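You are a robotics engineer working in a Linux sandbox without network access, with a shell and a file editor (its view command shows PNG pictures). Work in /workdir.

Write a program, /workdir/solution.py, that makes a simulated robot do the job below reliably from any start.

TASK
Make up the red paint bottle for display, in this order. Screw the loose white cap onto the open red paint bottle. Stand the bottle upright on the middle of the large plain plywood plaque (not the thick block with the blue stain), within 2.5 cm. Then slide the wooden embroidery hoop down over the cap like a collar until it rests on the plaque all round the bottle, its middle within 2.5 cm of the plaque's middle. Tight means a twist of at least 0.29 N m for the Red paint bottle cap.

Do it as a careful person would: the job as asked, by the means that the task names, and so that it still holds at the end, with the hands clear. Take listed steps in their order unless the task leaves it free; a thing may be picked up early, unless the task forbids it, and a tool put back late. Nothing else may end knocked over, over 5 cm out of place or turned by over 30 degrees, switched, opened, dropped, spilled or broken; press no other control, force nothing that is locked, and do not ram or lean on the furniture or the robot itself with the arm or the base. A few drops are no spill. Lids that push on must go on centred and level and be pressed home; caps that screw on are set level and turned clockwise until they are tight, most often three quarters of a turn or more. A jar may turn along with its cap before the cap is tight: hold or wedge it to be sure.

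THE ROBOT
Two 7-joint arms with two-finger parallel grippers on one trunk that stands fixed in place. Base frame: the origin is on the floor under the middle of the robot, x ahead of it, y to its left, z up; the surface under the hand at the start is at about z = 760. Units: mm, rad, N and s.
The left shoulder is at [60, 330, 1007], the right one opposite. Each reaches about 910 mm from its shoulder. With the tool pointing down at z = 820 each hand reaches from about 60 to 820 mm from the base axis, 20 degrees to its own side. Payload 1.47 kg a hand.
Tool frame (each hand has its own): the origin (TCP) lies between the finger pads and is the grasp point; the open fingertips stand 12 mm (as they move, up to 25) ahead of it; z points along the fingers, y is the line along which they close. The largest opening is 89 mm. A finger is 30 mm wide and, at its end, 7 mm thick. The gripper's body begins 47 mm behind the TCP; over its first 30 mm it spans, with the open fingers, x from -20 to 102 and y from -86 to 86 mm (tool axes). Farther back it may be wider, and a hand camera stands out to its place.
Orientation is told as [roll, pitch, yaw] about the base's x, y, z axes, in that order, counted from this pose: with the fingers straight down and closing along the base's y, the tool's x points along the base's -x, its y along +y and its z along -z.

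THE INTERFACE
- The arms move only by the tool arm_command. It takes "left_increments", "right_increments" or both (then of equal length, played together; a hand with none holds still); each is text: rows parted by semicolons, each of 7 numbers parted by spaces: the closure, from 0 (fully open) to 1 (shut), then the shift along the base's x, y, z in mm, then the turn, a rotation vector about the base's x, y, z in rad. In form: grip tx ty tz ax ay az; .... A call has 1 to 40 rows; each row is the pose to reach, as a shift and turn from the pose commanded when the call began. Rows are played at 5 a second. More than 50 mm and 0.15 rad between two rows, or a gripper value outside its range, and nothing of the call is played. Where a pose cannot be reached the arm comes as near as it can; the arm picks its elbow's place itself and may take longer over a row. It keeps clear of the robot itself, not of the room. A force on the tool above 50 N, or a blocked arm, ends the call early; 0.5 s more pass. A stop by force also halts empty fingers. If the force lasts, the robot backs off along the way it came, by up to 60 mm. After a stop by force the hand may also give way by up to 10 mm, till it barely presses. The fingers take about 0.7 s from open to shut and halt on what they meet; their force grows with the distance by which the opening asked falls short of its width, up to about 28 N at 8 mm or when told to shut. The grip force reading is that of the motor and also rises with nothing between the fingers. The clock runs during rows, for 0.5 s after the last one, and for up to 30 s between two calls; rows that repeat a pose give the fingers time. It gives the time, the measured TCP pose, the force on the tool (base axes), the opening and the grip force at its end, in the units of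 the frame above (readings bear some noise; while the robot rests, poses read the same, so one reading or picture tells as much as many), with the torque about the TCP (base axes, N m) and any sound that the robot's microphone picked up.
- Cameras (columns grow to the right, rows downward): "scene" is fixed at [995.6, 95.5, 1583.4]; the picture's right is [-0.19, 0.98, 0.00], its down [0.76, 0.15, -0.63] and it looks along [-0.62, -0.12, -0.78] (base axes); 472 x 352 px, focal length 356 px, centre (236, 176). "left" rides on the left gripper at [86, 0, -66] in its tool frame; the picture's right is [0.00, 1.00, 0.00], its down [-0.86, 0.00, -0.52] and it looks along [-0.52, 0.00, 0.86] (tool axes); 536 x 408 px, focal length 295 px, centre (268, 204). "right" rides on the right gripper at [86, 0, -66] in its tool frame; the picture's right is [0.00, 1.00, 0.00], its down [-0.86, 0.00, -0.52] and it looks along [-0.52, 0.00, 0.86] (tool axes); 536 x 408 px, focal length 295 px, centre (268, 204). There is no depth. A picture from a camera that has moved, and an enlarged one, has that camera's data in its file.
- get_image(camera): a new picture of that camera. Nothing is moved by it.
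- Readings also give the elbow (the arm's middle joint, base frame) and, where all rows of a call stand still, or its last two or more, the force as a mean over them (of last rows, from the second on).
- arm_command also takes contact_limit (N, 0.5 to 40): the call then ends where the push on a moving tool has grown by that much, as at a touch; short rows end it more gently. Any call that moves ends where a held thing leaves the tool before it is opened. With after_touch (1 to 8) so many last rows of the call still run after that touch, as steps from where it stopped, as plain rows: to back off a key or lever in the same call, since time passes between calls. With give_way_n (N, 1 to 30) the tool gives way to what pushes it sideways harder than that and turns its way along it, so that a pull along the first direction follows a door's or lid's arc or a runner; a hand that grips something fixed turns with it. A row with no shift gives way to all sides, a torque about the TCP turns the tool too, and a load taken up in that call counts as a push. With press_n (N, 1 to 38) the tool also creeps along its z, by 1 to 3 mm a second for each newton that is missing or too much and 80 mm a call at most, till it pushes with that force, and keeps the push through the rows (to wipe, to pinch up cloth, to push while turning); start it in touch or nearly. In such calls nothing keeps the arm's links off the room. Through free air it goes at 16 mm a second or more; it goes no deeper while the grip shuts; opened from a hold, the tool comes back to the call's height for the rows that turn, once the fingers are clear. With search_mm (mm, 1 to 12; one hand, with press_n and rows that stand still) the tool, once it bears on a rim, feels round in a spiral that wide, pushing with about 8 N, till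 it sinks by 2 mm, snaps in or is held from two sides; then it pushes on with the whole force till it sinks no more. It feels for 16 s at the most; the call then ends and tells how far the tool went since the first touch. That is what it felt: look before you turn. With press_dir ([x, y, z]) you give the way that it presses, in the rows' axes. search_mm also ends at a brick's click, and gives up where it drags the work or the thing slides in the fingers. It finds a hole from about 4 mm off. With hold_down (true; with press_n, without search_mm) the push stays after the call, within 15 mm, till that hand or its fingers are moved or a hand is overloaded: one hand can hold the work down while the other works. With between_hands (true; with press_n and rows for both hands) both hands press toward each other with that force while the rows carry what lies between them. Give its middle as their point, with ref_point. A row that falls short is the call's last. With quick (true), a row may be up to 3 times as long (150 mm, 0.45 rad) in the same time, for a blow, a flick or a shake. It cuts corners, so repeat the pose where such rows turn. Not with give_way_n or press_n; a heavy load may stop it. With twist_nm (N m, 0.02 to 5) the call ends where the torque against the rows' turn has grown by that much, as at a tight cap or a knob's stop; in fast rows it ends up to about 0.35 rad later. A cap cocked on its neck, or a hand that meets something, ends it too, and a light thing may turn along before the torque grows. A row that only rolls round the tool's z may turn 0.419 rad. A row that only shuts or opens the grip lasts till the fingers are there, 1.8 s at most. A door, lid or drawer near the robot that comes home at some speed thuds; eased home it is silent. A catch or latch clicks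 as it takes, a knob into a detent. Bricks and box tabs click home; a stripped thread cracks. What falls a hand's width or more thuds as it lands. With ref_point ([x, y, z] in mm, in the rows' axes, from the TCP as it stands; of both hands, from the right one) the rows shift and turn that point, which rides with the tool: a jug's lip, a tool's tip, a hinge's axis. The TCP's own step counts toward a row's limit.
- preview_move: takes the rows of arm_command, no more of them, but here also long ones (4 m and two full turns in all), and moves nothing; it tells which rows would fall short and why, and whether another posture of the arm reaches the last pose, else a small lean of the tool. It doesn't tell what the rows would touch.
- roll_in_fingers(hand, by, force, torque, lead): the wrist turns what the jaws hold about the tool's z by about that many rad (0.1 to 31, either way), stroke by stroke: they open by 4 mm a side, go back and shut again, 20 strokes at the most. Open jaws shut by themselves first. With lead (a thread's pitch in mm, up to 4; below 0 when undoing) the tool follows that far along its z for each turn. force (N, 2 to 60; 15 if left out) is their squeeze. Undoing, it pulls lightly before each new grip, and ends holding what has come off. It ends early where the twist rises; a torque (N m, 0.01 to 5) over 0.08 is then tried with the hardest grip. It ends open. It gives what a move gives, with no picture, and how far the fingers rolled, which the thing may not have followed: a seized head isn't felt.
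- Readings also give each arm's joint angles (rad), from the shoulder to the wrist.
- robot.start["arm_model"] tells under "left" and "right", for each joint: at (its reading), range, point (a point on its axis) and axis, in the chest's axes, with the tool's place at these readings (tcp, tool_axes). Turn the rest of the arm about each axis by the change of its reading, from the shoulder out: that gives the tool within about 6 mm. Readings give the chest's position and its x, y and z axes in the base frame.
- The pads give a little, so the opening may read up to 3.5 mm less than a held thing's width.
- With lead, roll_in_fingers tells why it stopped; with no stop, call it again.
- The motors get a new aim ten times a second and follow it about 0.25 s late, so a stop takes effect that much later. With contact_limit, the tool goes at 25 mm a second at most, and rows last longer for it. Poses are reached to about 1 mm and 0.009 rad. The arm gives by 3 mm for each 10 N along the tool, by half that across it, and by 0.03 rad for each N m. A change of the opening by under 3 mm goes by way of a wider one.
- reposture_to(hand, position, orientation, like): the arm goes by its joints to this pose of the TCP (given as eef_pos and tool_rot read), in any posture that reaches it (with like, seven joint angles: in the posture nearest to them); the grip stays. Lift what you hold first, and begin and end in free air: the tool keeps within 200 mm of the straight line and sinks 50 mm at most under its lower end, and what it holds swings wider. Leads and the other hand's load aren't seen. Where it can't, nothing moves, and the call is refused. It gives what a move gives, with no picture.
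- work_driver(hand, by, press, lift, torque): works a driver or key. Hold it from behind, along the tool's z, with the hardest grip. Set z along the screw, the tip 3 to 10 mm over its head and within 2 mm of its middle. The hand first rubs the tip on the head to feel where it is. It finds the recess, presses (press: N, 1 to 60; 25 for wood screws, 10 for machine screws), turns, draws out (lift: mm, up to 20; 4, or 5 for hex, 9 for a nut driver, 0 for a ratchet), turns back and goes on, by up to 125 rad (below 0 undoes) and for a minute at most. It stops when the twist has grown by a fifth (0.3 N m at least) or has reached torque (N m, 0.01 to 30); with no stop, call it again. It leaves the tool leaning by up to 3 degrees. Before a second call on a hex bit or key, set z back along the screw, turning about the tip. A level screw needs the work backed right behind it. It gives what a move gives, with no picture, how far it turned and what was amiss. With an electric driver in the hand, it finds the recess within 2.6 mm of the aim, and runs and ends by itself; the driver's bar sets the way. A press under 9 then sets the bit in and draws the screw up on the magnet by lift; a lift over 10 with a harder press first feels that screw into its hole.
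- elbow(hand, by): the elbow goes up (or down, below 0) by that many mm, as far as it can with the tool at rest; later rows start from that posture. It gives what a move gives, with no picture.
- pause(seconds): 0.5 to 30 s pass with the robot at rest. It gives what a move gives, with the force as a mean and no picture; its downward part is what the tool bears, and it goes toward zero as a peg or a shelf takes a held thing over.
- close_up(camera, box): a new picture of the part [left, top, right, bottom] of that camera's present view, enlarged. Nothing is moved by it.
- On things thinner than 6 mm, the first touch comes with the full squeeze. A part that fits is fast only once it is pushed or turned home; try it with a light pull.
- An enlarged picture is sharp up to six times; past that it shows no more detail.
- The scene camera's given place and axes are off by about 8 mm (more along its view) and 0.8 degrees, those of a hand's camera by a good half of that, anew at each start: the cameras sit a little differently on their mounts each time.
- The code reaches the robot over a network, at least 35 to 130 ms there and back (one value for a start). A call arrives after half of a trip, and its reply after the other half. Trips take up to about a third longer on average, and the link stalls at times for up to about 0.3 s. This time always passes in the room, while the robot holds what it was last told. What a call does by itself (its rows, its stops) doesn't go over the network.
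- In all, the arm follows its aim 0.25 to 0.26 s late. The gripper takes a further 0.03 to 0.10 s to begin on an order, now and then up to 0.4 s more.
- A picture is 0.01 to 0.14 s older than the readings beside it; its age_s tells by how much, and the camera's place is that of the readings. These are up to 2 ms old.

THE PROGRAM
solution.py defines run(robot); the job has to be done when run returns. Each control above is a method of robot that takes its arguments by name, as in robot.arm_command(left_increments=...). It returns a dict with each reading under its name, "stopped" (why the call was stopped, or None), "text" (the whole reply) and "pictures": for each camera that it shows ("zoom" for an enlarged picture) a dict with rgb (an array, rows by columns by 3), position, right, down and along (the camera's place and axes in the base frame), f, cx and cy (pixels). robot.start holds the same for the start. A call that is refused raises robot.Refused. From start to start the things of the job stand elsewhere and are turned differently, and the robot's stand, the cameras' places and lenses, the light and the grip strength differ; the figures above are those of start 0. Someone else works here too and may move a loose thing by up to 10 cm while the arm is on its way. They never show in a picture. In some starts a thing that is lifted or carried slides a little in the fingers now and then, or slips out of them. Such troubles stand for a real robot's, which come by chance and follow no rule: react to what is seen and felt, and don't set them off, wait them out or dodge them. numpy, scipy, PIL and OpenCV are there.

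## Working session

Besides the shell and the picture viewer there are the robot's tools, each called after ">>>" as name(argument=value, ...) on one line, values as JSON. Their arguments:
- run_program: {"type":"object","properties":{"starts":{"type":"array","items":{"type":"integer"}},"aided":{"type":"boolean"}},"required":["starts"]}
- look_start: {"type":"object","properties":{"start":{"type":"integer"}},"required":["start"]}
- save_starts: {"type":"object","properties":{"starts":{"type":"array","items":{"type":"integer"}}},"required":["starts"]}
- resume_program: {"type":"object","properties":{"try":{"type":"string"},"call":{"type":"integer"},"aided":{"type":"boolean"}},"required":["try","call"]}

Start 0 reads:
time_s: 0.0
left_eef_pos: [384.6, 73.3, 1064.7]
left_tool_rot: [0.0, 0.0, 0.0]
left_ft_force: [0.8, -0.4, -0.1]
left_ft_torque: [0.01, 0.01, 0.02]
left_width: 88.9
left_grasp_force: 0.1
left_joint angles: [0.696, -0.222, -0.024, 1.995, -0.005, 1.368, -2.468]
left_elbow: [50.4, 338.9, 1302.5]
right_eef_pos: [400.3, -232.2, 1068.3]
right_tool_rot: [0.0, 0.0, 0.0]
right_ft_force: [-0.8, -0.5, -0.3]
right_ft_torque: [0.04, -0.02, -0.05]
right_width: 88.9
right_grasp_force: 0.0
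right_joint angles: [1.333, -0.658, -0.757, 2.138, -0.435, 1.52, -2.428]
right_elbow: [59.6, -484.1, 1261.6]
chest position: [-0.3, 0.0, 1007.0]
chest axes: [[1.0, -0.0002, 0.0], [0.0002, 1.0, 0.0], [0.0, 0.0, 1.0]]
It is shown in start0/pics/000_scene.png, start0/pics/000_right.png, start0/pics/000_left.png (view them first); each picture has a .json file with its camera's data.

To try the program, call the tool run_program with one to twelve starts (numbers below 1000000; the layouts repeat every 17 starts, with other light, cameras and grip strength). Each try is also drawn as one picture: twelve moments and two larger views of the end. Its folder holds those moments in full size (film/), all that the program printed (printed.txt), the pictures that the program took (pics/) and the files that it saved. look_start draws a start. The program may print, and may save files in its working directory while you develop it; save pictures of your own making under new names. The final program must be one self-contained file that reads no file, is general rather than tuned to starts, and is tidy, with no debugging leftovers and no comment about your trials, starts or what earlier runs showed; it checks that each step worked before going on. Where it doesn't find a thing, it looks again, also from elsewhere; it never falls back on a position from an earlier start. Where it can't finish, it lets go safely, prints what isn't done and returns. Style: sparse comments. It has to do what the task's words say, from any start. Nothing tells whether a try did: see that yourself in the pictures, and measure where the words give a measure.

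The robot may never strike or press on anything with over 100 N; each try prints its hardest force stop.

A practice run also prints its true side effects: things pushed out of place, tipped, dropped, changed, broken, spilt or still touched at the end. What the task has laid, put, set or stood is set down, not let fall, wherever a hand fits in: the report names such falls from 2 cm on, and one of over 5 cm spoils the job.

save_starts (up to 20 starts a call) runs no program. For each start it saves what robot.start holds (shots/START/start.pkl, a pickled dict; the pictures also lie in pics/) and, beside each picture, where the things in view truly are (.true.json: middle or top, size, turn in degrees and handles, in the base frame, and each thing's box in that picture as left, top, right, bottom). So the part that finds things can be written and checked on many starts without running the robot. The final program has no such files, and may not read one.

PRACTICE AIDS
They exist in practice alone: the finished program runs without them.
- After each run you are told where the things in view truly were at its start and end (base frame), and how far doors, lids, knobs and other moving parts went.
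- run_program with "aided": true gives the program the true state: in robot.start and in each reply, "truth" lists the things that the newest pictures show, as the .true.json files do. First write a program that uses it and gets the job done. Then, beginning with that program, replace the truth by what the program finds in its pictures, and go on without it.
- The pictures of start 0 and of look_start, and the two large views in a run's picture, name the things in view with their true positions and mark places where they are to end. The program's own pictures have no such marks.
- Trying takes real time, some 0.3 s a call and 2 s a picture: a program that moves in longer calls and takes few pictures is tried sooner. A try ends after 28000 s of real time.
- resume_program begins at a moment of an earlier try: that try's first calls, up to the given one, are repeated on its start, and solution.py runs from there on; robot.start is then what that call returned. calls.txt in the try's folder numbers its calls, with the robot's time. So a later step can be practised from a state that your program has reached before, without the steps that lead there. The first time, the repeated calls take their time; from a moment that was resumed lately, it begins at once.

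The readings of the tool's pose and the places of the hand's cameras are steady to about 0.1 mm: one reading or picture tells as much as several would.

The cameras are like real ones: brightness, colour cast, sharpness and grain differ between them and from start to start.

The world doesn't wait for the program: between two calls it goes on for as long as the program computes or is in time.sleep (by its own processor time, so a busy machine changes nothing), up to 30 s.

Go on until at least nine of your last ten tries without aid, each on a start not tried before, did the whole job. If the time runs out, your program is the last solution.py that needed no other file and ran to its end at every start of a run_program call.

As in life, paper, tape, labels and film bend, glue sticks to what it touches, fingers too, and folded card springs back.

```bash
cd /workdir; ls -laR . | head -50; for f in start0/pics/*.json; do echo $f; cat $f; echo; done; nproc; python3 -V; pip list 2>/dev/null | head -50
```

```text
.:
total 16
drwxr-xr-x  4 agent agent 4096 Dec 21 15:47 .
drwxr-xr-x 22 root  root  4096 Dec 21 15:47 ..
drwxr-xr-x  2 agent agent 4096 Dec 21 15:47 pics
drwxr-xr-x  3 agent agent 4096 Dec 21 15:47 start0

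./pics:
total 8
drwxr-xr-x 2 agent agent 4096 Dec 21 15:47 .
drwxr-xr-x 4 agent agent 4096 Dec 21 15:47 ..

./start0:
total 12
drwxr-xr-x 3 agent agent 4096 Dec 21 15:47 .
drwxr-xr-x 4 agent agent 4096 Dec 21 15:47 ..
drwxr-xr-x 2 agent agent 4096 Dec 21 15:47 pics

./start0/pics:
total 764
drwxr-xr-x 2 agent agent   4096 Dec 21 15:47 .
drwxr-xr-x 3 agent agent   4096 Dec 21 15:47 ..
-rw-r--r-- 1 agent agent    194 Jan  1  1970 000_left.json
-rw-r--r-- 1 agent agent 275196 Jan  1  1970 000_left.png
-rw-r--r-- 1 agent agent    193 Jan  1  1970 000_right.json
-rw-r--r-- 1 agent agent 246848 Jan  1  1970 000_right.png
-rw-r--r-- 1 agent agent    195 Jan  1  1970 000_scene.json
-rw-r--r-- 1 agent agent 232160 Jan  1  1970 000_scene.png
start0/pics/000_left.json
{"position": [298.3, 72.8, 1130.3], "right": [0.0008, 1.0, -0.0004], "down": [0.8557, -0.0005, 0.5175], "along": [0.5175, -0.0006, -0.8557], "f": 294.8, "cx": 268.0, "cy": 204.0, "age_s": 0.087}
start0/pics/000_right.json
{"position": [313.8, -231.4, 1134.1], "right": [0.0013, 1.0, -0.0005], "down": [0.8553, -0.0009, 0.518], "along": [0.518, -0.001, -0.8553], "f": 294.8, "cx": 268.0, "cy": 204.0, "age_s": 0.099}
start0/pics/000_scene.json
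{"position": [995.6, 95.5, 1583.4], "right": [-0.1902, 0.9817, 0.0], "down": [0.7621, 0.1477, -0.6304], "along": [-0.6189, -0.1199, -0.7763], "f": 355.9, "cx": 236.0, "cy": 176.0, "age_s": 0.083}
2
Python 3.13.15
```

View /workdir/start0/pics/000_scene.png

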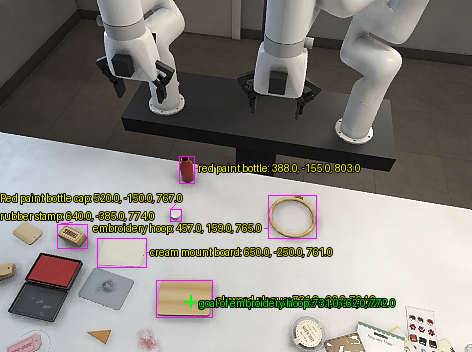

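View /workdir/start0/pics/000_right.png

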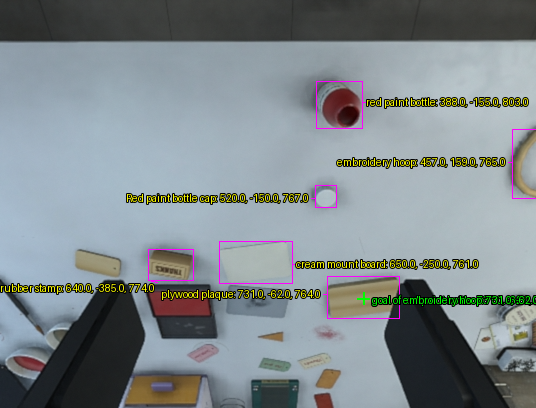

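View /workdir/start0/pics/000_left.png

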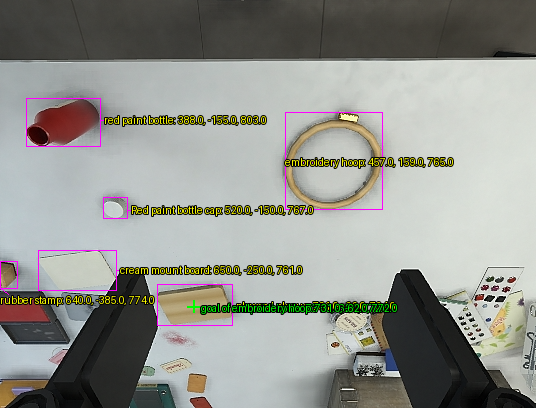

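>>> save_starts(starts=[0,1,2,3,4,5,6,7,8,9,10,11,12,13,14,15,16])

```text
shots/0: start.pkl, pics/000_scene.true.json, pics/000_right.true.json, pics/000_left.true.json
shots/1: start.pkl, pics/000_scene.true.json, pics/000_right.true.json, pics/000_left.true.json
shots/2: start.pkl, pics/000_scene.true.json, pics/000_right.true.json, pics/000_left.true.json
shots/3: start.pkl, pics/000_scene.true.json, pics/000_right.true.json, pics/000_left.true.json
shots/4: start.pkl, pics/000_scene.true.json, pics/000_right.true.json, pics/000_left.true.json
shots/5: start.pkl, pics/000_scene.true.json, pics/000_right.true.json, pics/000_left.true.json
shots/6: start.pkl, pics/000_scene.true.json, pics/000_right.true.json, pics/000_left.true.json
shots/7: start.pkl, pics/000_scene.true.json, pics/000_right.true.json, pics/000_left.true.json
shots/8: start.pkl, pics/000_scene.true.json, pics/000_right.true.json, pics/000_left.true.json
shots/9: start.pkl, pics/000_scene.true.json, pics/000_right.true.json, pics/000_left.true.json
shots/10: start.pkl, pics/000_scene.true.json, pics/000_right.true.json, pics/000_left.true.json
shots/11: start.pkl, pics/000_scene.true.json, pics/000_right.true.json, pics/000_left.true.json
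shots/12: start.pkl, pics/000_scene.true.json, pics/000_right.true.json, pics/000_left.true.json
shots/13: start.pkl, pics/000_scene.true.json, pics/000_right.true.json, pics/000_left.true.json
shots/14: start.pkl, pics/000_scene.true.json, pics/000_right.true.json, pics/000_left.true.json
shots/15: start.pkl, pics/000_scene.true.json, pics/000_right.true.json, pics/000_left.true.json
shots/16: start.pkl, pics/000_scene.true.json, pics/000_right.true.json, pics/000_left.true.json
```

```bash
cd /workdir; ls -R shots/0; cat shots/0/pics/*.true.json; python3 -c "
import pickle,pprint
s=pickle.load(open('shots/0/start.pkl','rb'))
for k,v in s.items():
    if k=='pictures':
        for c,p in v.items(): print(c,{a:(b if a!='rgb' else b.shape) for a,b in p.items()})
    else: print(k,repr(v))
"; python3 -c "
import numpy,scipy,cv2,PIL
print(numpy.__version__,scipy.__version__,cv2.__version__,PIL.__version__)"; free -g
```

```text
shots/0:
pics
start.pkl

shots/0/pics:
000_left.json
000_left.png
000_left.true.json
000_right.json
000_right.png
000_right.true.json
000_scene.json
000_scene.png
000_scene.true.json
{"time_s": 0.0, "things": [{"name": "red paint bottle", "centre": [388.0, -155.0, 803.0], "size": [38.0, 38.0, 86.0], "yaw": -30.0, "tilt": 0, "foot_top_z": [760.0, 846.0], "box": [26, 98, 100, 146]}, {"name": "plywood plaque", "centre": [731.0, -62.0, 764.0], "size": [120.0, 80.0, 9.0], "yaw": 101.0, "tilt": 0, "foot_top_z": [760.0, 769.0], "box": [157, 284, 232, 325]}, {"name": "embroidery hoop", "centre": [457.0, 159.0, 765.0], "size": [133.0, 139.0, 14.0], "yaw": 80.0, "tilt": 0, "foot_top_z": [758.0, 772.0], "box": [285, 112, 382, 209]}, {"name": "Red paint bottle cap", "centre": [520.0, -150.0, 767.0], "size": [29.0, 28.0, 14.0], "yaw": -90.0, "tilt": 0, "foot_top_z":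 [760.0, 774.0], "box": [103, 197, 127, 218]}, {"name": "cream mount board", "centre": [650.0, -250.0, 761.0], "size": [110.0, 75.0, 2.0], "yaw": -81.0, "tilt": 0, "foot_top_z": [760.0, 762.0], "box": [38, 250, 116, 290]}, {"name": "rubber stamp", "centre": [640.0, -385.0, 774.0], "size": [62.0, 32.0, 28.0], "yaw": -104.0, "tilt": 0, "foot_top_z": [760.0, 788.0], "box": [0, 261, 17, 288]}]}{"time_s": 0.0, "things": [{"name": "red paint bottle", "centre": [388.0, -155.0, 803.0], "size": [38.0, 38.0, 86.0], "yaw": -30.0, "tilt": 0, "foot_top_z": [760.0, 846.0], "box": [316, 81, 362, 128]}, {"name": "plywood plaque", "centre": [731.0, -62.0, 764.0], "size": [120.0, 80.0, 9.0], "yaw": 101.0, "tilt": 0, "foot_top_z": [760.0, 769.0], "box": [327, 276, 399, 318]}, {"name": "embroidery hoop", "centre": [457.0, 159.0, 765.0], "size": [133.0, 139.0, 14.0], "yaw": 80.0, "tilt": 0, "foot_top_z": [758.0, 772.0], "box": [512, 129, 536, 198]}, {"name": "Red paint bottle cap", "centre": [520.0, -150.0, 767.0], "size": [29.0, 28.0, 14.0], "yaw": -90.0, "tilt": 0, "foot_top_z": [760.0, 774.0], "box": [315, 185, 336, 207]}, {"name": "cream mount board", "centre": [650.0, -250.0, 761.0], "size": [110.0, 75.0, 2.0], "yaw": -81.0, "tilt": 0, "foot_top_z": [760.0, 762.0], "box": [219, 241, 292, 283]}, {"name": "rubber stamp", "centre": [640.0, -385.0, 774.0], "size": [62.0, 32.0, 28.0], "yaw": -104.0, "tilt": 0, "foot_top_z": [760.0, 788.0], "box": [148, 249, 193, 280]}]}{"time_s": 0.0, "things": [{"name": "red paint bottle", "centre": [388.0, -155.0, 803.0], "size": [38.0, 38.0, 86.0], "yaw": -30.0, "tilt": 0, "foot_top_z": [760.0, 846.0], "box": [179, 156, 194, 183]}, {"name": "plywood plaque", "centre": [731.0, -62.0, 764.0], "size": [120.0, 80.0, 9.0], "yaw": 101.0, "tilt": 0, "foot_top_z":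 [760.0, 769.0], "box": [156, 280, 212, 317]}, {"name": "embroidery hoop", "centre": [457.0, 159.0, 765.0], "size": [133.0, 139.0, 14.0], "yaw": 80.0, "tilt": 0, "foot_top_z": [758.0, 772.0], "box": [268, 195, 316, 238]}, {"name": "Red paint bottle cap", "centre": [520.0, -150.0, 767.0], "size": [29.0, 28.0, 14.0], "yaw": -90.0, "tilt": 0, "foot_top_z": [760.0, 774.0], "box": [170, 209, 181, 221]}, {"name": "cream mount board", "centre": [650.0, -250.0, 761.0], "size": [110.0, 75.0, 2.0], "yaw": -81.0, "tilt": 0, "foot_top_z": [760.0, 762.0], "box": [97, 238, 146, 267]}, {"name": "rubber stamp", "centre": [640.0, -385.0, 774.0], "size": [62.0, 32.0, 28.0], "yaw": -104.0, "tilt": 0, "foot_top_z": [760.0, 788.0], "box": [57, 224, 87, 248]}]}stopped None
text 'time_s: 0.0\nleft_eef_pos: [384.6, 73.3, 1064.7]\nleft_tool_rot: [0.0, 0.0, 0.0]\nleft_ft_force: [0.8, -0.4, -0.1]\nleft_ft_torque: [0.01, 0.01, 0.02]\nleft_width: 88.9\nleft_grasp_force: 0.1\nleft_joint angles: [0.696, -0.222, -0.024, 1.995, -0.005, 1.368, -2.468]\nleft_elbow: [50.4, 338.9, 1302.5]\nright_eef_pos: [400.3, -232.2, 1068.3]\nright_tool_rot: [0.0, 0.0, 0.0]\nright_ft_force: [-0.8, -0.5, -0.3]\nright_ft_torque: [0.04, -0.02, -0.05]\nright_width: 88.9\nright_grasp_force: 0.0\nright_joint angles: [1.333, -0.658, -0.757, 2.138, -0.435, 1.52, -2.428]\nright_elbow: [59.6, -484.1, 1261.6]\nchest position: [-0.3, 0.0, 1007.0]\nchest axes: [[1.0, -0.0002, 0.0], [0.0002, 1.0, 0.0], [0.0, 0.0, 1.0]]'
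time_s 0.0
left_eef_pos [384.6, 73.3, 1064.7]
left_tool_rot [0.0, 0.0, 0.0]
left_ft_force [0.8, -0.4, -0.1]
left_ft_torque [0.01, 0.01, 0.02]
left_width 88.9
left_grasp_force 0.1
left_joint angles [0.696, -0.222, -0.024, 1.995, -0.005, 1.368, -2.468]
left_elbow [50.4, 338.9, 1302.5]
right_eef_pos [400.3, -232.2, 1068.3]
right_tool_rot [0.0, 0.0, 0.0]
right_ft_force [-0.8, -0.5, -0.3]
right_ft_torque [0.04, -0.02, -0.05]
right_width 88.9
right_grasp_force 0.0
right_joint angles [1.333, -0.658, -0.757, 2.138, -0.435, 1.52, -2.428]
right_elbow [59.6, -484.1, 1261.6]
chest position [-0.3, 0.0, 1007.0]
chest axes [[1.0, -0.0002, 0.0], [0.0002, 1.0, 0.0], [0.0, 0.0, 1.0]]
scene {'position': array([ 995.6,   95.5, 1583.4]), 'right': array([-0.1902,  0.9817,  0.    ]), 'down': array([ 0.7621,  0.1477, -0.6304]), 'along': array([-0.6189, -0.1199, -0.7763]), 'f': 355.9, 'cx': 236.0, 'cy': 176.0, 'age_s': 0.083, 'rgb': (352, 472, 3)}
right {'position': array([ 313.8, -231.4, 1134.1]), 'right': array([ 1.3e-03,  1.0e+00, -5.0e-04]), 'down': array([ 0.8553, -0.0009,  0.518 ]), 'along': array([ 0.518 , -0.001 , -0.8553]), 'f': 294.8, 'cx': 268.0, 'cy': 204.0, 'age_s': 0.099, 'rgb': (408, 536, 3)}
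left {'position': array([ 298.3,   72.8, 1130.3]), 'right': array([ 8.e-04,  1.e+00, -4.e-04]), 'down': array([ 8.557e-01, -5.000e-04,  5.175e-01]), 'along': array([ 5.175e-01, -6.000e-04, -8.557e-01]), 'f': 294.8, 'cx': 268.0, 'cy': 204.0, 'age_s': 0.087, 'rgb': (408, 536, 3)}
arm_model {'left': {'at': [0.69604, -0.22131, -0.02374, 1.99439, -0.00524, 1.36851, -2.4679], 'range': [[-3.05433, 3.05433], [-2.02458, 2.05949], [-3.05433, 3.05433], [-0.05236, 3.15905], [-3.05433, 3.05433], [-1.65806, 3.10669], [-3.05433, 3.05433]], 'point': [[60.0, 330.0, 0.0], [60.0, 330.0, 0.0], [10.6, 371.2, 285.9], [50.7, 339.4, 297.4], [325.3, 120.6, 304.5], [325.3, 120.6, 304.5], [384.7, 73.2, 207.5]], 'axis': [[0.0, 0.0, -1.0], [0.6412, 0.7674, 0.0], [0.1684, -0.1407, -0.9756], [0.6232, 0.782, -0.0052], [-0.7654, 0.6113, 0.2009], [0.6241, 0.7814, 0.0], [0.0001, 0.0, 1.0]], 'slides': [False, False, False, False, False, False, False], 'tcp': [384.7, 73.2, 57.7], 'tool_axes': [[-1.0, 0.0002, 0.0001], [0.0002, 1.0, 0.0], [-0.0001, 0.0, -1.0]]}, 'right': {'at': [1.33273, -0.65816, -0.75817, 2.13803, -0.43529, 1.52001, -2.42793], 'range': [[-3.05433, 3.05433], [-2.02458, 2.05949], [-3.05433, 3.05433], [-0.05236, 3.15905], [-3.05433, 3.05433], [-1.65806, 3.10669], [-3.05433, 3.05433]], 'point': [[60.0, -330.0, 0.0], [60.0, -330.0, 0.0], [17.8, -504.2, 231.8], [59.9, -483.4, 255.1], [342.7, -281.9, 308.0], [342.7, -281.9, 308.0], [400.2, -232.2, 211.0]], 'axis': [[0.0, 0.0, 1.0], [-0.9718, 0.2358, 0.0], [-0.1442, -0.5944, 0.7911], [-0.5773, 0.6999, 0.4206], [0.7553, 0.6535, -0.0506], [-0.6543, 0.7562, -0.0006], [0.0006, -0.0004, -1.0]], 'slides': [False, False, False, False, False, False, False], 'tcp': [400.3, -232.3, 61.2], 'tool_axes': [[-1.0, 0.0004, -0.0006], [0.0004, 1.0, -0.0004], [0.0006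, -0.0004, -1.0]]}}
2.3.5 1.16.1 4.12.0 12.3.0
               total        used        free      shared  buff/cache   available
Mem:               3           0           3           0           0           3
Swap:              0           0           0
```

```bash
cd /workdir; mkdir -p dev; cat > dev/summ.py <<'E'
import pickle,json,glob,sys
import numpy as np
from PIL import Image
for i in range(17):
    s=pickle.load(open(f'shots/{i}/start.pkl','rb'))
    T={}
    for c in ('scene','left','right'):
        for t in json.load(open(f'shots/{i}/pics/000_{c}.true.json'))['things']:
            T.setdefault(t['name'],dict(t,cams=[]))['cams'].append(c[0])
    print(i,'L',s['left_eef_pos'],s['left_tool_rot'],'R',s['right_eef_pos'],s['right_tool_rot'],'chest',s['chest position'],'scene',s['pictures']['scene']['position'],s['pictures']['scene']['f'],s['pictures']['left']['f'])
    for n,t in T.items(): print('   ',n,t['centre'],t['size'],t['yaw'],t['tilt'],t['foot_top_z'],''.join(t['cams']))
for k in range(0,17,6):
    W=Image.new('RGB',(472*3,352*2))
    for j,i in enumerate(range(k,min(k+6,17))):
        s=pickle.load(open(f'shots/{i}/start.pkl','rb'))
        W.paste(Image.fromarray(s['pictures']['scene']['rgb']),(472*(j%3),352*(j//3)))
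    W.save(f'dev/scenes{k}.png')
E
python3 dev/summ.py
```

```text
0 L [384.6, 73.3, 1064.7] [0.0, 0.0, 0.0] R [400.3, -232.2, 1068.3] [0.0, 0.0, 0.0] chest [-0.3, 0.0, 1007.0] scene [ 995.6   95.5 1583.4] 355.9 294.8
    red paint bottle [388.0, -155.0, 803.0] [38.0, 38.0, 86.0] -30.0 0 [760.0, 846.0] slr
    plywood plaque [731.0, -62.0, 764.0] [120.0, 80.0, 9.0] 101.0 0 [760.0, 769.0] slr
    embroidery hoop [457.0, 159.0, 765.0] [133.0, 139.0, 14.0] 80.0 0 [758.0, 772.0] slr
    Red paint bottle cap [520.0, -150.0, 767.0] [29.0, 28.0, 14.0] -90.0 0 [760.0, 774.0] slr
    cream mount board [650.0, -250.0, 761.0] [110.0, 75.0, 2.0] -81.0 0 [760.0, 762.0] slr
    rubber stamp [640.0, -385.0, 774.0] [62.0, 32.0, 28.0] -104.0 0 [760.0, 788.0] slr
1 L [377.1, 105.9, 1129.9] [0.0, 0.0, 0.0] R [430.0, -316.5, 1023.0] [0.0, 0.0, 0.0] chest [-0.1, 0.1, 1006.8] scene [ 940.1  552.8 1363.4] 389.1 294.8
    red paint bottle [485.0, -155.0, 803.0] [38.0, 38.0, 86.0] -135.0 0 [760.0, 846.0] slr
    plywood plaque [712.0, -116.0, 764.0] [120.0, 80.0, 9.0] -176.0 0 [760.0, 769.0] slr
    embroidery hoop [610.0, 253.0, 765.0] [133.0, 139.0, 14.0] -176.0 0 [758.0, 772.0] slr
    Red paint bottle cap [570.0, -200.0, 767.0] [29.0, 28.0, 14.0] -90.0 0 [760.0, 774.0] slr
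    cream mount board [700.0, -300.0, 761.0] [110.0, 75.0, 2.0] -81.0 0 [760.0, 762.0] slr
    rubber stamp [690.0, -435.0, 774.0] [62.0, 32.0, 28.0] -104.0 0 [760.0, 788.0] slr
    plywood tag [700.0, -560.0, 762.0] [70.0, 42.0, 4.0] -109.0 0 [760.0, 764.0] slr
    grey mount board [795.0, -300.0, 761.0] [110.0, 75.0, 2.0] -97.0 0 [760.0, 762.0] slr
2 L [445.5, 125.6, 1041.8] [0.0, 0.0, 0.0] R [418.8, -197.3, 1063.1] [0.0, 0.0, 0.0] chest [0.0, -0.1, 1007.0] scene [1022.1 -246.1 1637.6] 321.7 294.8
    red paint bottle [440.0, -83.0, 803.0] [38.0, 38.0, 86.0] 163.0 0 [760.0, 846.0] slr
    plywood plaque [823.0, -105.0, 764.0] [120.0, 80.0, 9.0] -136.0 0 [760.0, 769.0] slr
    embroidery hoop [610.0, 81.0, 765.0] [133.0, 139.0, 14.0] -6.0 0 [758.0, 772.0] slr
    Red paint bottle cap [570.0, -150.0, 767.0] [29.0, 28.0, 14.0] -90.0 0 [760.0, 774.0] slr
    cream mount board [700.0, -250.0, 761.0] [110.0, 75.0, 2.0] -81.0 0 [760.0, 762.0] slr
    rubber stamp [690.0, -385.0, 774.0] [62.0, 32.0, 28.0] -104.0 0 [760.0, 788.0] slr
3 L [429.7, 171.9, 1046.2] [0.0, 0.0, 0.0] R [409.1, -216.5, 1033.1] [0.0, -0.002, -0.002] chest [0.0, 0.0, 1007.2] scene [ 910.2  195.9 1653.6] 333.3 294.8
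    red paint bottle [313.0, -48.0, 803.0] [38.0, 38.0, 86.0] 60.0 0 [760.0, 846.0] slr
    plywood plaque [745.0, 1.0, 764.0] [120.0, 80.0, 9.0] -164.0 0 [760.0, 769.0] slr
    embroidery hoop [317.0, 153.0, 765.0] [133.0, 139.0, 14.0] -148.0 0 [758.0, 772.0] slr
    Red paint bottle cap [370.0, -150.0, 767.0] [29.0, 28.0, 14.0] -90.0 0 [760.0, 774.0] slr
    cream mount board [500.0, -250.0, 761.0] [110.0, 75.0, 2.0] -81.0 0 [760.0, 762.0] slr
    rubber stamp [490.0, -385.0, 774.0] [62.0, 32.0, 28.0] -104.0 0 [760.0, 788.0] slr
    brad tin lid [606.0, 222.0, 777.0] [72.0, 72.0, 10.0] -138.0 0 [772.0, 782.0] slr
    brad [600.0, 199.0, 768.0] [12.0, 12.0, 14.0] 75.0 115 [759.0, 776.0] slr
    grey mount board [595.0, -250.0, 761.0] [110.0, 75.0, 2.0] -97.0 0 [760.0, 762.0] slr
    round brad tin [606.0, 222.0, 769.0] [68.0, 68.0, 19.0] -138.0 0 [760.0, 779.0] slr
    ink pad [620.0, -385.0, 768.0] [110.0, 144.0, 16.0] -90.0 0 [760.0, 776.0] slr
    airmail envelope pack [648.0, 315.0, 768.0] [115.0, 79.0, 3.0] -156.0 5 [761.0, 775.0] slr
    green brad card [676.0, 257.0, 763.0] [89.0, 93.0, 4.0] -151.0 1 [760.0, 766.0] slr
    leather offcut [701.0, -221.0, 761.0] [53.0, 31.0, 3.0] -70.0 0 [760.0, 763.0] slr
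    single brad card [703.0, 218.0, 762.0] [54.0, 71.0, 4.0] -81.0 0 [760.0, 764.0] slr
    yarn pompom [803.0, 222.0, 917.0] [25.0, 26.0, 17.0] -91.0 0 [908.0, 925.0] slr
4 L [424.0, 185.4, 1033.8] [0.0, 0.0, 0.0] R [366.8, -137.8, 1115.3] [0.0, 0.0, 0.0] chest [-0.1, -0.0, 1007.1] scene [ 911.8  581.4 1406.1] 459.0 294.8
    red paint bottle [474.0, -111.0, 803.0] [38.0, 38.0, 86.0] 92.0 0 [760.0, 846.0] slr
    plywood plaque [629.0, 101.0, 764.0] [120.0, 80.0, 9.0] -114.0 0 [760.0, 769.0] slr
    embroidery hoop [473.0, 322.0, 765.0] [133.0, 139.0, 14.0] 72.0 0 [758.0, 772.0] slr
    Red paint bottle cap [520.0, -200.0, 767.0] [29.0, 28.0, 14.0] -90.0 0 [760.0, 774.0] slr
    brad tin lid [756.0, 172.0, 777.0] [72.0, 72.0, 10.0] -138.0 0 [772.0, 782.0] slr
    round brad tin [756.0, 172.0, 769.0] [68.0, 68.0, 19.0] -138.0 0 [760.0, 779.0] slr
5 L [436.1, 154.6, 1040.6] [0.0, 0.0, 0.0] R [407.9, -218.4, 1024.0] [0.0, 0.0, 0.0] chest [-0.0, -0.0, 1007.1] scene [ 964.4  379.8 1587.8] 426.2 294.8
    red paint bottle [444.0, -175.0, 803.0] [38.0, 38.0, 86.0] -5.0 0 [760.0, 846.0] slr
    plywood plaque [759.0, -68.0, 764.0] [120.0, 80.0, 9.0] -100.0 0 [760.0, 769.0] slr
    embroidery hoop [557.0, 254.0, 765.0] [133.0, 139.0, 14.0] -70.0 0 [758.0, 772.0] slr
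    Red paint bottle cap [570.0, -150.0, 767.0] [29.0, 28.0, 14.0] -90.0 0 [760.0, 774.0] slr
    cream mount board [700.0, -250.0, 761.0] [110.0, 75.0, 2.0] -81.0 0 [760.0, 762.0] slr
    rubber stamp [690.0, -385.0, 774.0] [62.0, 32.0, 28.0] -104.0 0 [760.0, 788.0] slr
6 L [368.0, 134.1, 1116.9] [0.0, 0.0, 0.0] R [385.2, -255.5, 1121.1] [0.0, 0.0, 0.0] chest [-0.0, 0.1, 1006.8] scene [1039.   128.8 1607.6] 329.5 294.8
    red paint bottle [450.0, -169.0, 803.0] [38.0, 38.0, 86.0] -16.0 0 [760.0, 846.0] slr
    plywood plaque [818.0, 8.0, 764.0] [120.0, 80.0, 9.0] 140.0 0 [760.0, 769.0] slr
    embroidery hoop [463.0, 135.0, 765.0] [133.0, 139.0, 14.0] -17.0 0 [758.0, 772.0] slr
    Red paint bottle cap [570.0, -150.0, 767.0] [29.0, 28.0, 14.0] -90.0 0 [760.0, 774.0] slr
7 L [423.2, 187.4, 1033.7] [0.0, 0.0, 0.0] R [432.5, -165.2, 1060.8] [0.0, -0.002, -0.002] chest [-0.1, -0.0, 1007.0] scene [ 786.2 -585.5 1403.5] 481.3 294.8
    red paint bottle [291.0, 7.0, 803.0] [38.0, 38.0, 86.0] 170.0 0 [760.0, 846.0] slr
    plywood plaque [721.0, 22.0, 764.0] [120.0, 80.0, 9.0] 175.0 0 [760.0, 769.0] slr
    embroidery hoop [381.0, 175.0, 765.0] [133.0, 139.0, 14.0] -102.0 0 [758.0, 772.0] slr
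    Red paint bottle cap [370.0, -150.0, 767.0] [29.0, 28.0, 14.0] -90.0 0 [760.0, 774.0] slr
    brad [585.0, 209.0, 768.0] [12.0, 12.0, 14.0] -116.0 115 [759.0, 776.0] ssssllllrrrr
    brad tin lid [606.0, 222.0, 777.0] [72.0, 72.0, 10.0] -138.0 0 [772.0, 782.0] slr
    cream mount board [500.0, -250.0, 761.0] [110.0, 75.0, 2.0] -81.0 0 [760.0, 762.0] slr
    round brad tin [606.0, 222.0, 769.0] [68.0, 68.0, 19.0] -138.0 0 [760.0, 779.0] slr
    grey mount board [595.0, -250.0, 761.0] [110.0, 75.0, 2.0] -97.0 0 [760.0, 762.0] slr
    rubber stamp [490.0, -385.0, 774.0] [62.0, 32.0, 28.0] -104.0 0 [760.0, 788.0] slr
    airmail envelope pack [648.0, 315.0, 768.0] [115.0, 79.0, 3.0] -156.0 5 [761.0, 775.0] slr
    green brad card [676.0, 257.0, 763.0] [89.0, 93.0, 4.0] -151.0 1 [760.0, 766.0] slr
    metal letter card [647.0, 372.0, 774.0] [46.0, 60.0, 3.0] -131.0 7 [768.0, 779.0] slr
8 L [383.7, 78.9, 1096.2] [0.0, 0.0, 0.0] R [386.9, -253.7, 1055.1] [0.0, 0.0, 0.0] chest [-0.2, 0.0, 1007.1] scene [1040.7  461.3 1546.5] 402.3 294.8
    red paint bottle [466.0, -177.0, 803.0] [38.0, 38.0, 86.0] -43.0 0 [760.0, 846.0] slr
    plywood plaque [720.0, -137.0, 764.0] [120.0, 80.0, 9.0] -116.0 0 [760.0, 769.0] slr
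    embroidery hoop [607.0, 352.0, 765.0] [133.0, 139.0, 14.0] -2.0 0 [758.0, 772.0] slr
    Red paint bottle cap [570.0, -200.0, 767.0] [29.0, 28.0, 14.0] -90.0 0 [760.0, 774.0] slr
    cream mount board [700.0, -300.0, 761.0] [110.0, 75.0, 2.0] -81.0 0 [760.0, 762.0] slr
9 L [415.4, 204.2, 1048.5] [0.0, 0.0, 0.0] R [448.1, -116.1, 1058.7] [0.0, 0.0, 0.0] chest [0.2, -0.1, 1007.1] scene [1113.4 -272.6 1503.6] 358.4 294.8
    red paint bottle [575.0, 99.0, 803.0] [38.0, 38.0, 86.0] -28.0 0 [760.0, 846.0] slr
    plywood plaque [808.0, -61.0, 764.0] [120.0, 80.0, 9.0] -113.0 0 [760.0, 769.0] slr
    embroidery hoop [556.0, 252.0, 765.0] [133.0, 139.0, 14.0] -19.0 0 [758.0, 772.0] slr
    Red paint bottle cap [620.0, -100.0, 767.0] [29.0, 28.0, 14.0] -90.0 0 [760.0, 774.0] slr
    cream mount board [750.0, -200.0, 761.0] [110.0, 75.0, 2.0] -81.0 0 [760.0, 762.0] slr
10 L [406.8, 220.5, 1029.9] [0.0, 0.0, 0.0] R [373.4, -118.1, 1106.0] [0.0, 0.0, 0.0] chest [-0.1, 0.1, 1007.0] scene [1109.1  482.4 1418.3] 415.0 294.8
    red paint bottle [402.0, -31.0, 803.0] [38.0, 38.0, 86.0] -44.0 0 [760.0, 846.0] slr
    plywood plaque [778.0, 112.0, 764.0] [120.0, 80.0, 9.0] 63.0 0 [760.0, 769.0] slr
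    embroidery hoop [483.0, 261.0, 765.0] [133.0, 139.0, 14.0] 151.0 0 [758.0, 772.0] slr
    Red paint bottle cap [570.0, -100.0, 767.0] [29.0, 28.0, 14.0] -90.0 0 [760.0, 774.0] slr
11 L [421.0, 192.4, 1047.1] [0.0, 0.0, 0.0] R [440.6, -141.9, 1067.0] [0.0, 0.0, 0.0] chest [-0.2, -0.0, 1007.0] scene [ 642.7  618.8 1453.6] 483.6 294.8
    red paint bottle [464.0, -23.0, 803.0] [38.0, 38.0, 86.0] -13.0 0 [760.0, 846.0] slr
    plywood plaque [721.0, 14.0, 764.0] [120.0, 80.0, 9.0] 1.0 0 [760.0, 769.0] slr
    embroidery hoop [409.0, 143.0, 765.0] [133.0, 139.0, 14.0] 90.0 0 [758.0, 772.0] slr
    Red paint bottle cap [420.0, -100.0, 767.0] [29.0, 28.0, 14.0] -90.0 0 [760.0, 774.0] slr
    cream mount board [550.0, -200.0, 761.0] [110.0, 75.0, 2.0] -81.0 0 [760.0, 762.0] slr
    brad [650.0, 249.0, 768.0] [12.0, 12.0, 14.0] 75.0 115 [759.0, 776.0] ssllrr
    rubber stamp [540.0, -335.0, 774.0] [62.0, 32.0, 28.0] -104.0 0 [760.0, 788.0] slr
    brad tin lid [656.0, 272.0, 777.0] [72.0, 72.0, 10.0] -138.0 0 [772.0, 782.0] slr
    grey mount board [645.0, -200.0, 761.0] [110.0, 75.0, 2.0] -97.0 0 [760.0, 762.0] slr
    round brad tin [656.0, 272.0, 769.0] [68.0, 68.0, 19.0] -138.0 0 [760.0, 779.0] slr
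    ink pad [670.0, -335.0, 768.0] [110.0, 144.0, 16.0] -90.0 0 [760.0, 776.0] slr
    airmail envelope pack [698.0, 365.0, 768.0] [115.0, 79.0, 3.0] -156.0 5 [761.0, 775.0] slr
    leather offcut [751.0, -171.0, 761.0] [53.0, 31.0, 3.0] -70.0 0 [760.0, 763.0] slr
    green brad card [726.0, 307.0, 763.0] [89.0, 93.0, 4.0] -151.0 1 [760.0, 766.0] slr
    single brad card [753.0, 268.0, 762.0] [54.0, 71.0, 4.0] -81.0 0 [760.0, 764.0] slr
12 L [344.3, 186.2, 1105.1] [0.0, 0.0, 0.0] R [382.4, -85.1, 1100.1] [0.0, 0.0, 0.0] chest [0.0, 0.2, 1007.0] scene [ 685.9  537.4 1585. ] 384.4 294.8
    red paint bottle [591.0, 35.0, 803.0] [38.0, 38.0, 86.0] -75.0 0 [760.0, 846.0] slr
    plywood plaque [719.0, 89.0, 764.0] [120.0, 80.0, 9.0] -52.0 0 [760.0, 769.0] slr
    embroidery hoop [596.0, 308.0, 765.0] [133.0, 139.0, 14.0] -86.0 0 [758.0, 772.0] slr
    Red paint bottle cap [620.0, -200.0, 767.0] [29.0, 28.0, 14.0] -90.0 0 [760.0, 774.0] slr
13 L [443.9, 222.5, 1074.2] [0.0, 0.0, 0.0] R [366.1, -139.0, 1106.8] [0.0, 0.0, 0.0] chest [0.1, 0.0, 1006.9] scene [ 926.3 -420.3 1459.7] 400.7 294.8
    red paint bottle [551.0, 46.0, 803.0] [38.0, 38.0, 86.0] -49.0 0 [760.0, 846.0] slr
    plywood plaque [752.0, -6.0, 764.0] [120.0, 80.0, 9.0] 114.0 0 [760.0, 769.0] slr
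    embroidery hoop [528.0, 196.0, 765.0] [133.0, 139.0, 14.0] -88.0 0 [758.0, 772.0] slr
    Red paint bottle cap [520.0, -200.0, 767.0] [29.0, 28.0, 14.0] -90.0 0 [760.0, 774.0] slr
    brad tin lid [756.0, 171.0, 777.0] [72.0, 72.0, 10.0] -138.0 0 [772.0, 782.0] slr
    round brad tin [756.0, 171.0, 769.0] [68.0, 68.0, 19.0] -138.0 0 [760.0, 779.0] slr
14 L [369.6, 129.1, 1126.4] [0.0, 0.0, 0.0] R [517.0, -313.9, 1032.2] [0.0, 0.0, -0.002] chest [-0.0, 0.1, 1007.0] scene [ -20.3 -385.4 1581.8] 483.6 294.8
    red paint bottle [303.0, -54.0, 803.0] [38.0, 38.0, 86.0] 125.0 0 [760.0, 846.0] slr
    plywood plaque [707.0, -39.0, 764.0] [120.0, 80.0, 9.0] -140.0 0 [760.0, 769.0] slr
    embroidery hoop [353.0, 271.0, 765.0] [133.0, 139.0, 14.0] 111.0 0 [758.0, 772.0] slr
    cream mount board [500.0, -350.0, 761.0] [110.0, 75.0, 2.0] -81.0 0 [760.0, 762.0] slr
    grey mount board [595.0, -350.0, 761.0] [110.0, 75.0, 2.0] -97.0 0 [760.0, 762.0] slr
    Red paint bottle cap [370.0, -250.0, 767.0] [29.0, 28.0, 14.0] -90.0 0 [760.0, 774.0] slr
    rubber stamp [490.0, -485.0, 774.0] [62.0, 32.0, 28.0] -104.0 0 [760.0, 788.0] slr
    leather offcut [701.0, -321.0, 761.0] [53.0, 31.0, 3.0] -70.0 0 [760.0, 763.0] slr
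    ink pad [620.0, -485.0, 768.0] [110.0, 144.0, 16.0] -90.0 0 [760.0, 776.0] slr
    mount board gift tag [780.0, -230.0, 761.0] [66.0, 36.0, 2.0] -62.0 0 [760.0, 762.0] ssslllrrr
    small plywood blank [610.0, -604.0, 778.0] [50.0, 30.0, 4.0] -65.0 0 [776.0, 780.0] ssslllrrr
    plywood tag [500.0, -610.0, 762.0] [70.0, 42.0, 4.0] -109.0 0 [760.0, 764.0] slr
15 L [392.7, 245.0, 1069.3] [0.0, -0.002, 0.0] R [376.8, -107.4, 1121.9] [0.0, 0.0, 0.0] chest [-0.1, 0.1, 1007.0] scene [ 871.6  563.1 1545.5] 483.6 294.8
    red paint bottle [415.0, 49.0, 803.0] [38.0, 38.0, 86.0] -170.0 0 [760.0, 846.0] slr
    plywood plaque [754.0, 60.0, 764.0] [120.0, 80.0, 9.0] 20.0 0 [760.0, 769.0] slr
    embroidery hoop [442.0, 253.0, 765.0] [133.0, 139.0, 14.0] -107.0 0 [758.0, 772.0] slr
    Red paint bottle cap [570.0, -100.0, 767.0] [29.0, 28.0, 14.0] -90.0 0 [760.0, 774.0] slr
16 L [394.7, 241.7, 1093.0] [0.0, 0.0, 0.0] R [383.2, -81.0, 1123.6] [-0.002, -0.001, -0.002] chest [0.0, -0.0, 1007.1] scene [ 842.9 -886.3 1607.4] 483.6 294.8
    red paint bottle [354.0, 66.0, 803.0] [38.0, 38.0, 86.0] -61.0 0 [760.0, 846.0] slr
    plywood plaque [859.0, 53.0, 764.0] [120.0, 80.0, 9.0] 0.0 0 [760.0, 769.0] slr
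    embroidery hoop [493.0, 309.0, 765.0] [133.0, 139.0, 14.0] -58.0 0 [758.0, 772.0] slr
    Red paint bottle cap [520.0, -150.0, 767.0] [29.0, 28.0, 14.0] -90.0 0 [760.0, 774.0] slr
```

View /workdir/dev/scenes0.png

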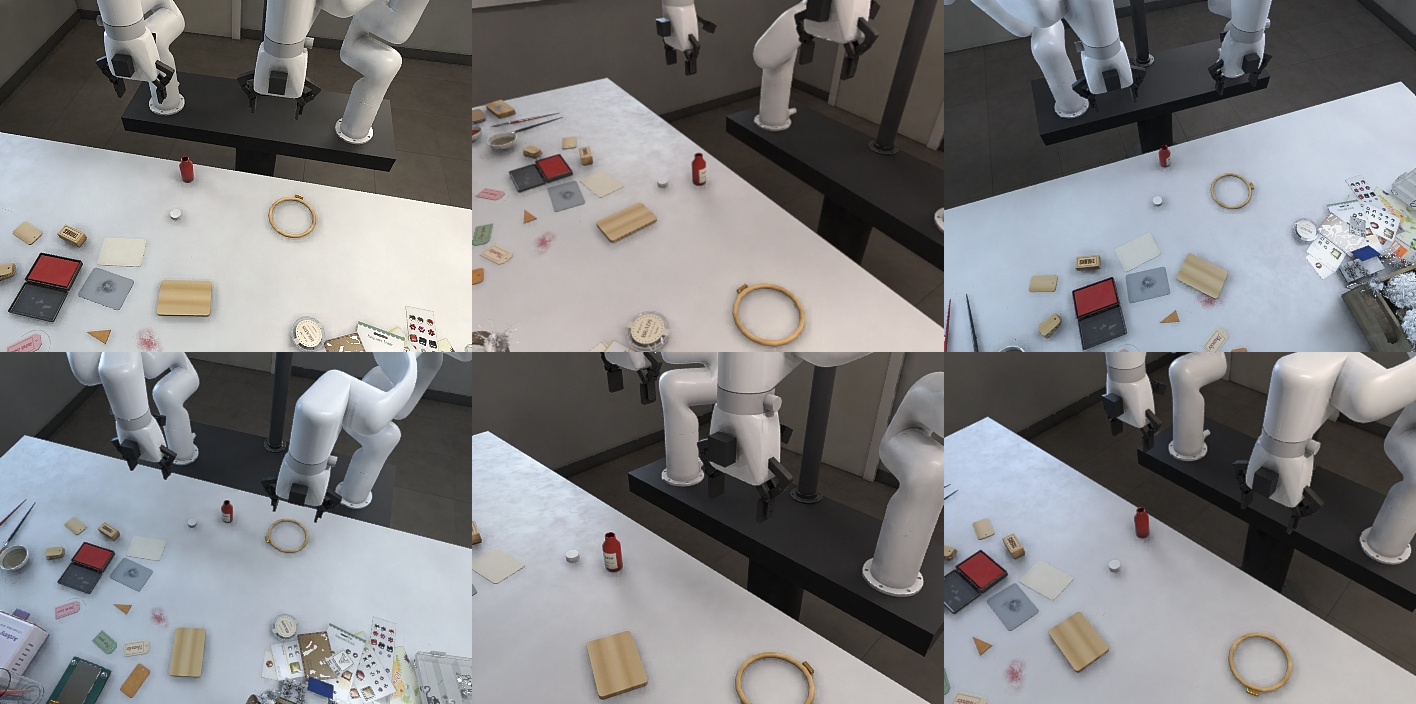

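View /workdir/dev/scenes6.png

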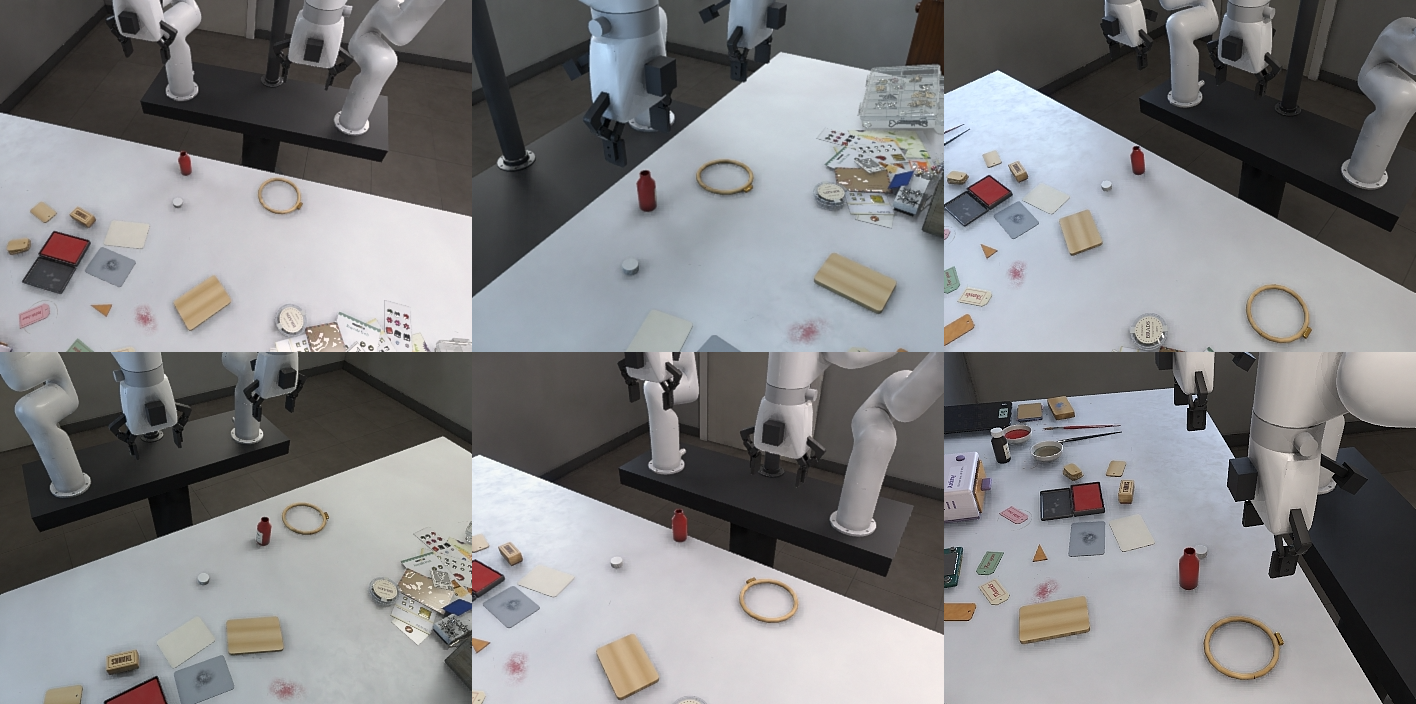

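View /workdir/dev/scenes12.png

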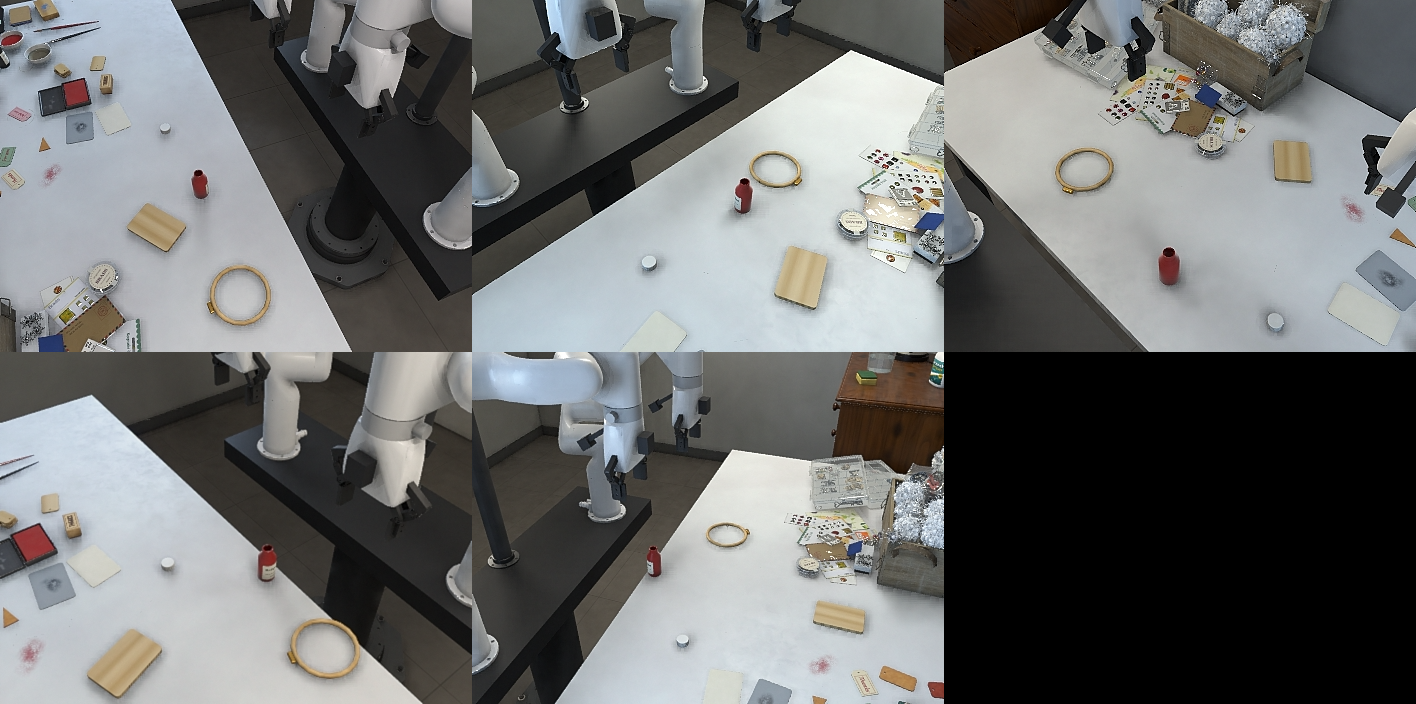

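```bash
cd /workdir; cat > dev/summ2.py <<'E'
import pickle,json,glob,sys
import numpy as np
from PIL import Image
W=Image.new('RGB',(536*3,408*2))
for j,(i,c) in enumerate([(3,'left'),(3,'right'),(9,'left'),(9,'right'),(14,'left'),(16,'right')]):
    s=pickle.load(open(f'shots/{i}/start.pkl','rb'))
    W.paste(Image.fromarray(s['pictures'][c]['rgb']),(536*(j%3),408*(j//3)))
W.save(f'dev/hands.png')
W=Image.new('RGB',(1500,900))
k=0
for name in ['red paint bottle','Red paint bottle cap','embroidery hoop']:
  j=0
  for i,c in [(4,'scene'),(7,'scene'),(4,'left'),(5,'right'),(3,'left'),(9,'left'),(9,'right'),(11,'left')]:
    s=pickle.load(open(f'shots/{i}/start.pkl','rb'))
    for t in json.load(open(f'shots/{i}/pics/000_{c}.true.json'))['things']:
        if t['name']==name and j<5:
            l,tp,r,b=t['box']; cx,cy=(l+r)/2,(tp+b)/2; h=max(r-l,b-tp)*0.7
            im=Image.fromarray(s['pictures'][c]['rgb']).crop((int(cx-h),int(cy-h),int(cx+h),int(cy+h))).resize((300,300),Image.BICUBIC)
            W.paste(im,(300*j,300*k)); j+=1
  k+=1
W.save('dev/objs.png')
E
python3 dev/summ2.py
```

```text
Traceback (most recent call last):
  File "/workdir/dev/summ2.py", line 17, in <module>
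    l,tp,r,b=t['box']; cx,cy=(l+r)/2,(tp+b)/2; h=max(r-l,b-tp)*0.7
             ~^^^^^^^
KeyError: 'box'
```

View /workdir/dev/hands.png

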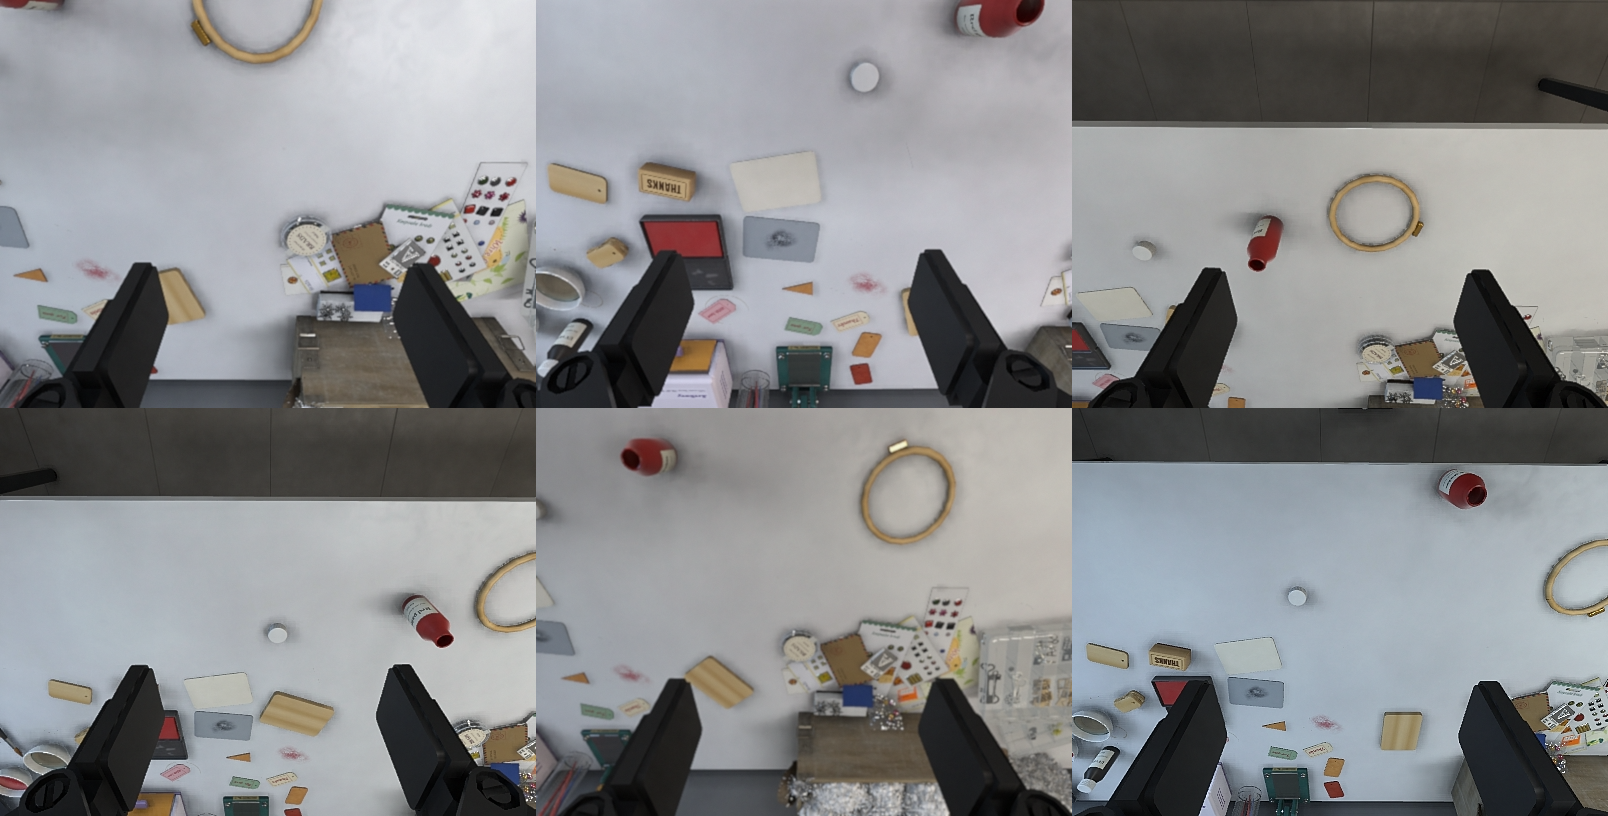

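View /workdir/dev/objs.png

```text
The path /workdir/dev/objs.png does not exist. Please provide a valid path.
```

```bash
cd /workdir; sed -i "s/if t\['name'\]==name and j<5:/if t['name']==name and j<5 and 'box' in t:/" dev/summ2.py; python3 dev/summ2.py
```

```text
(no output)
```

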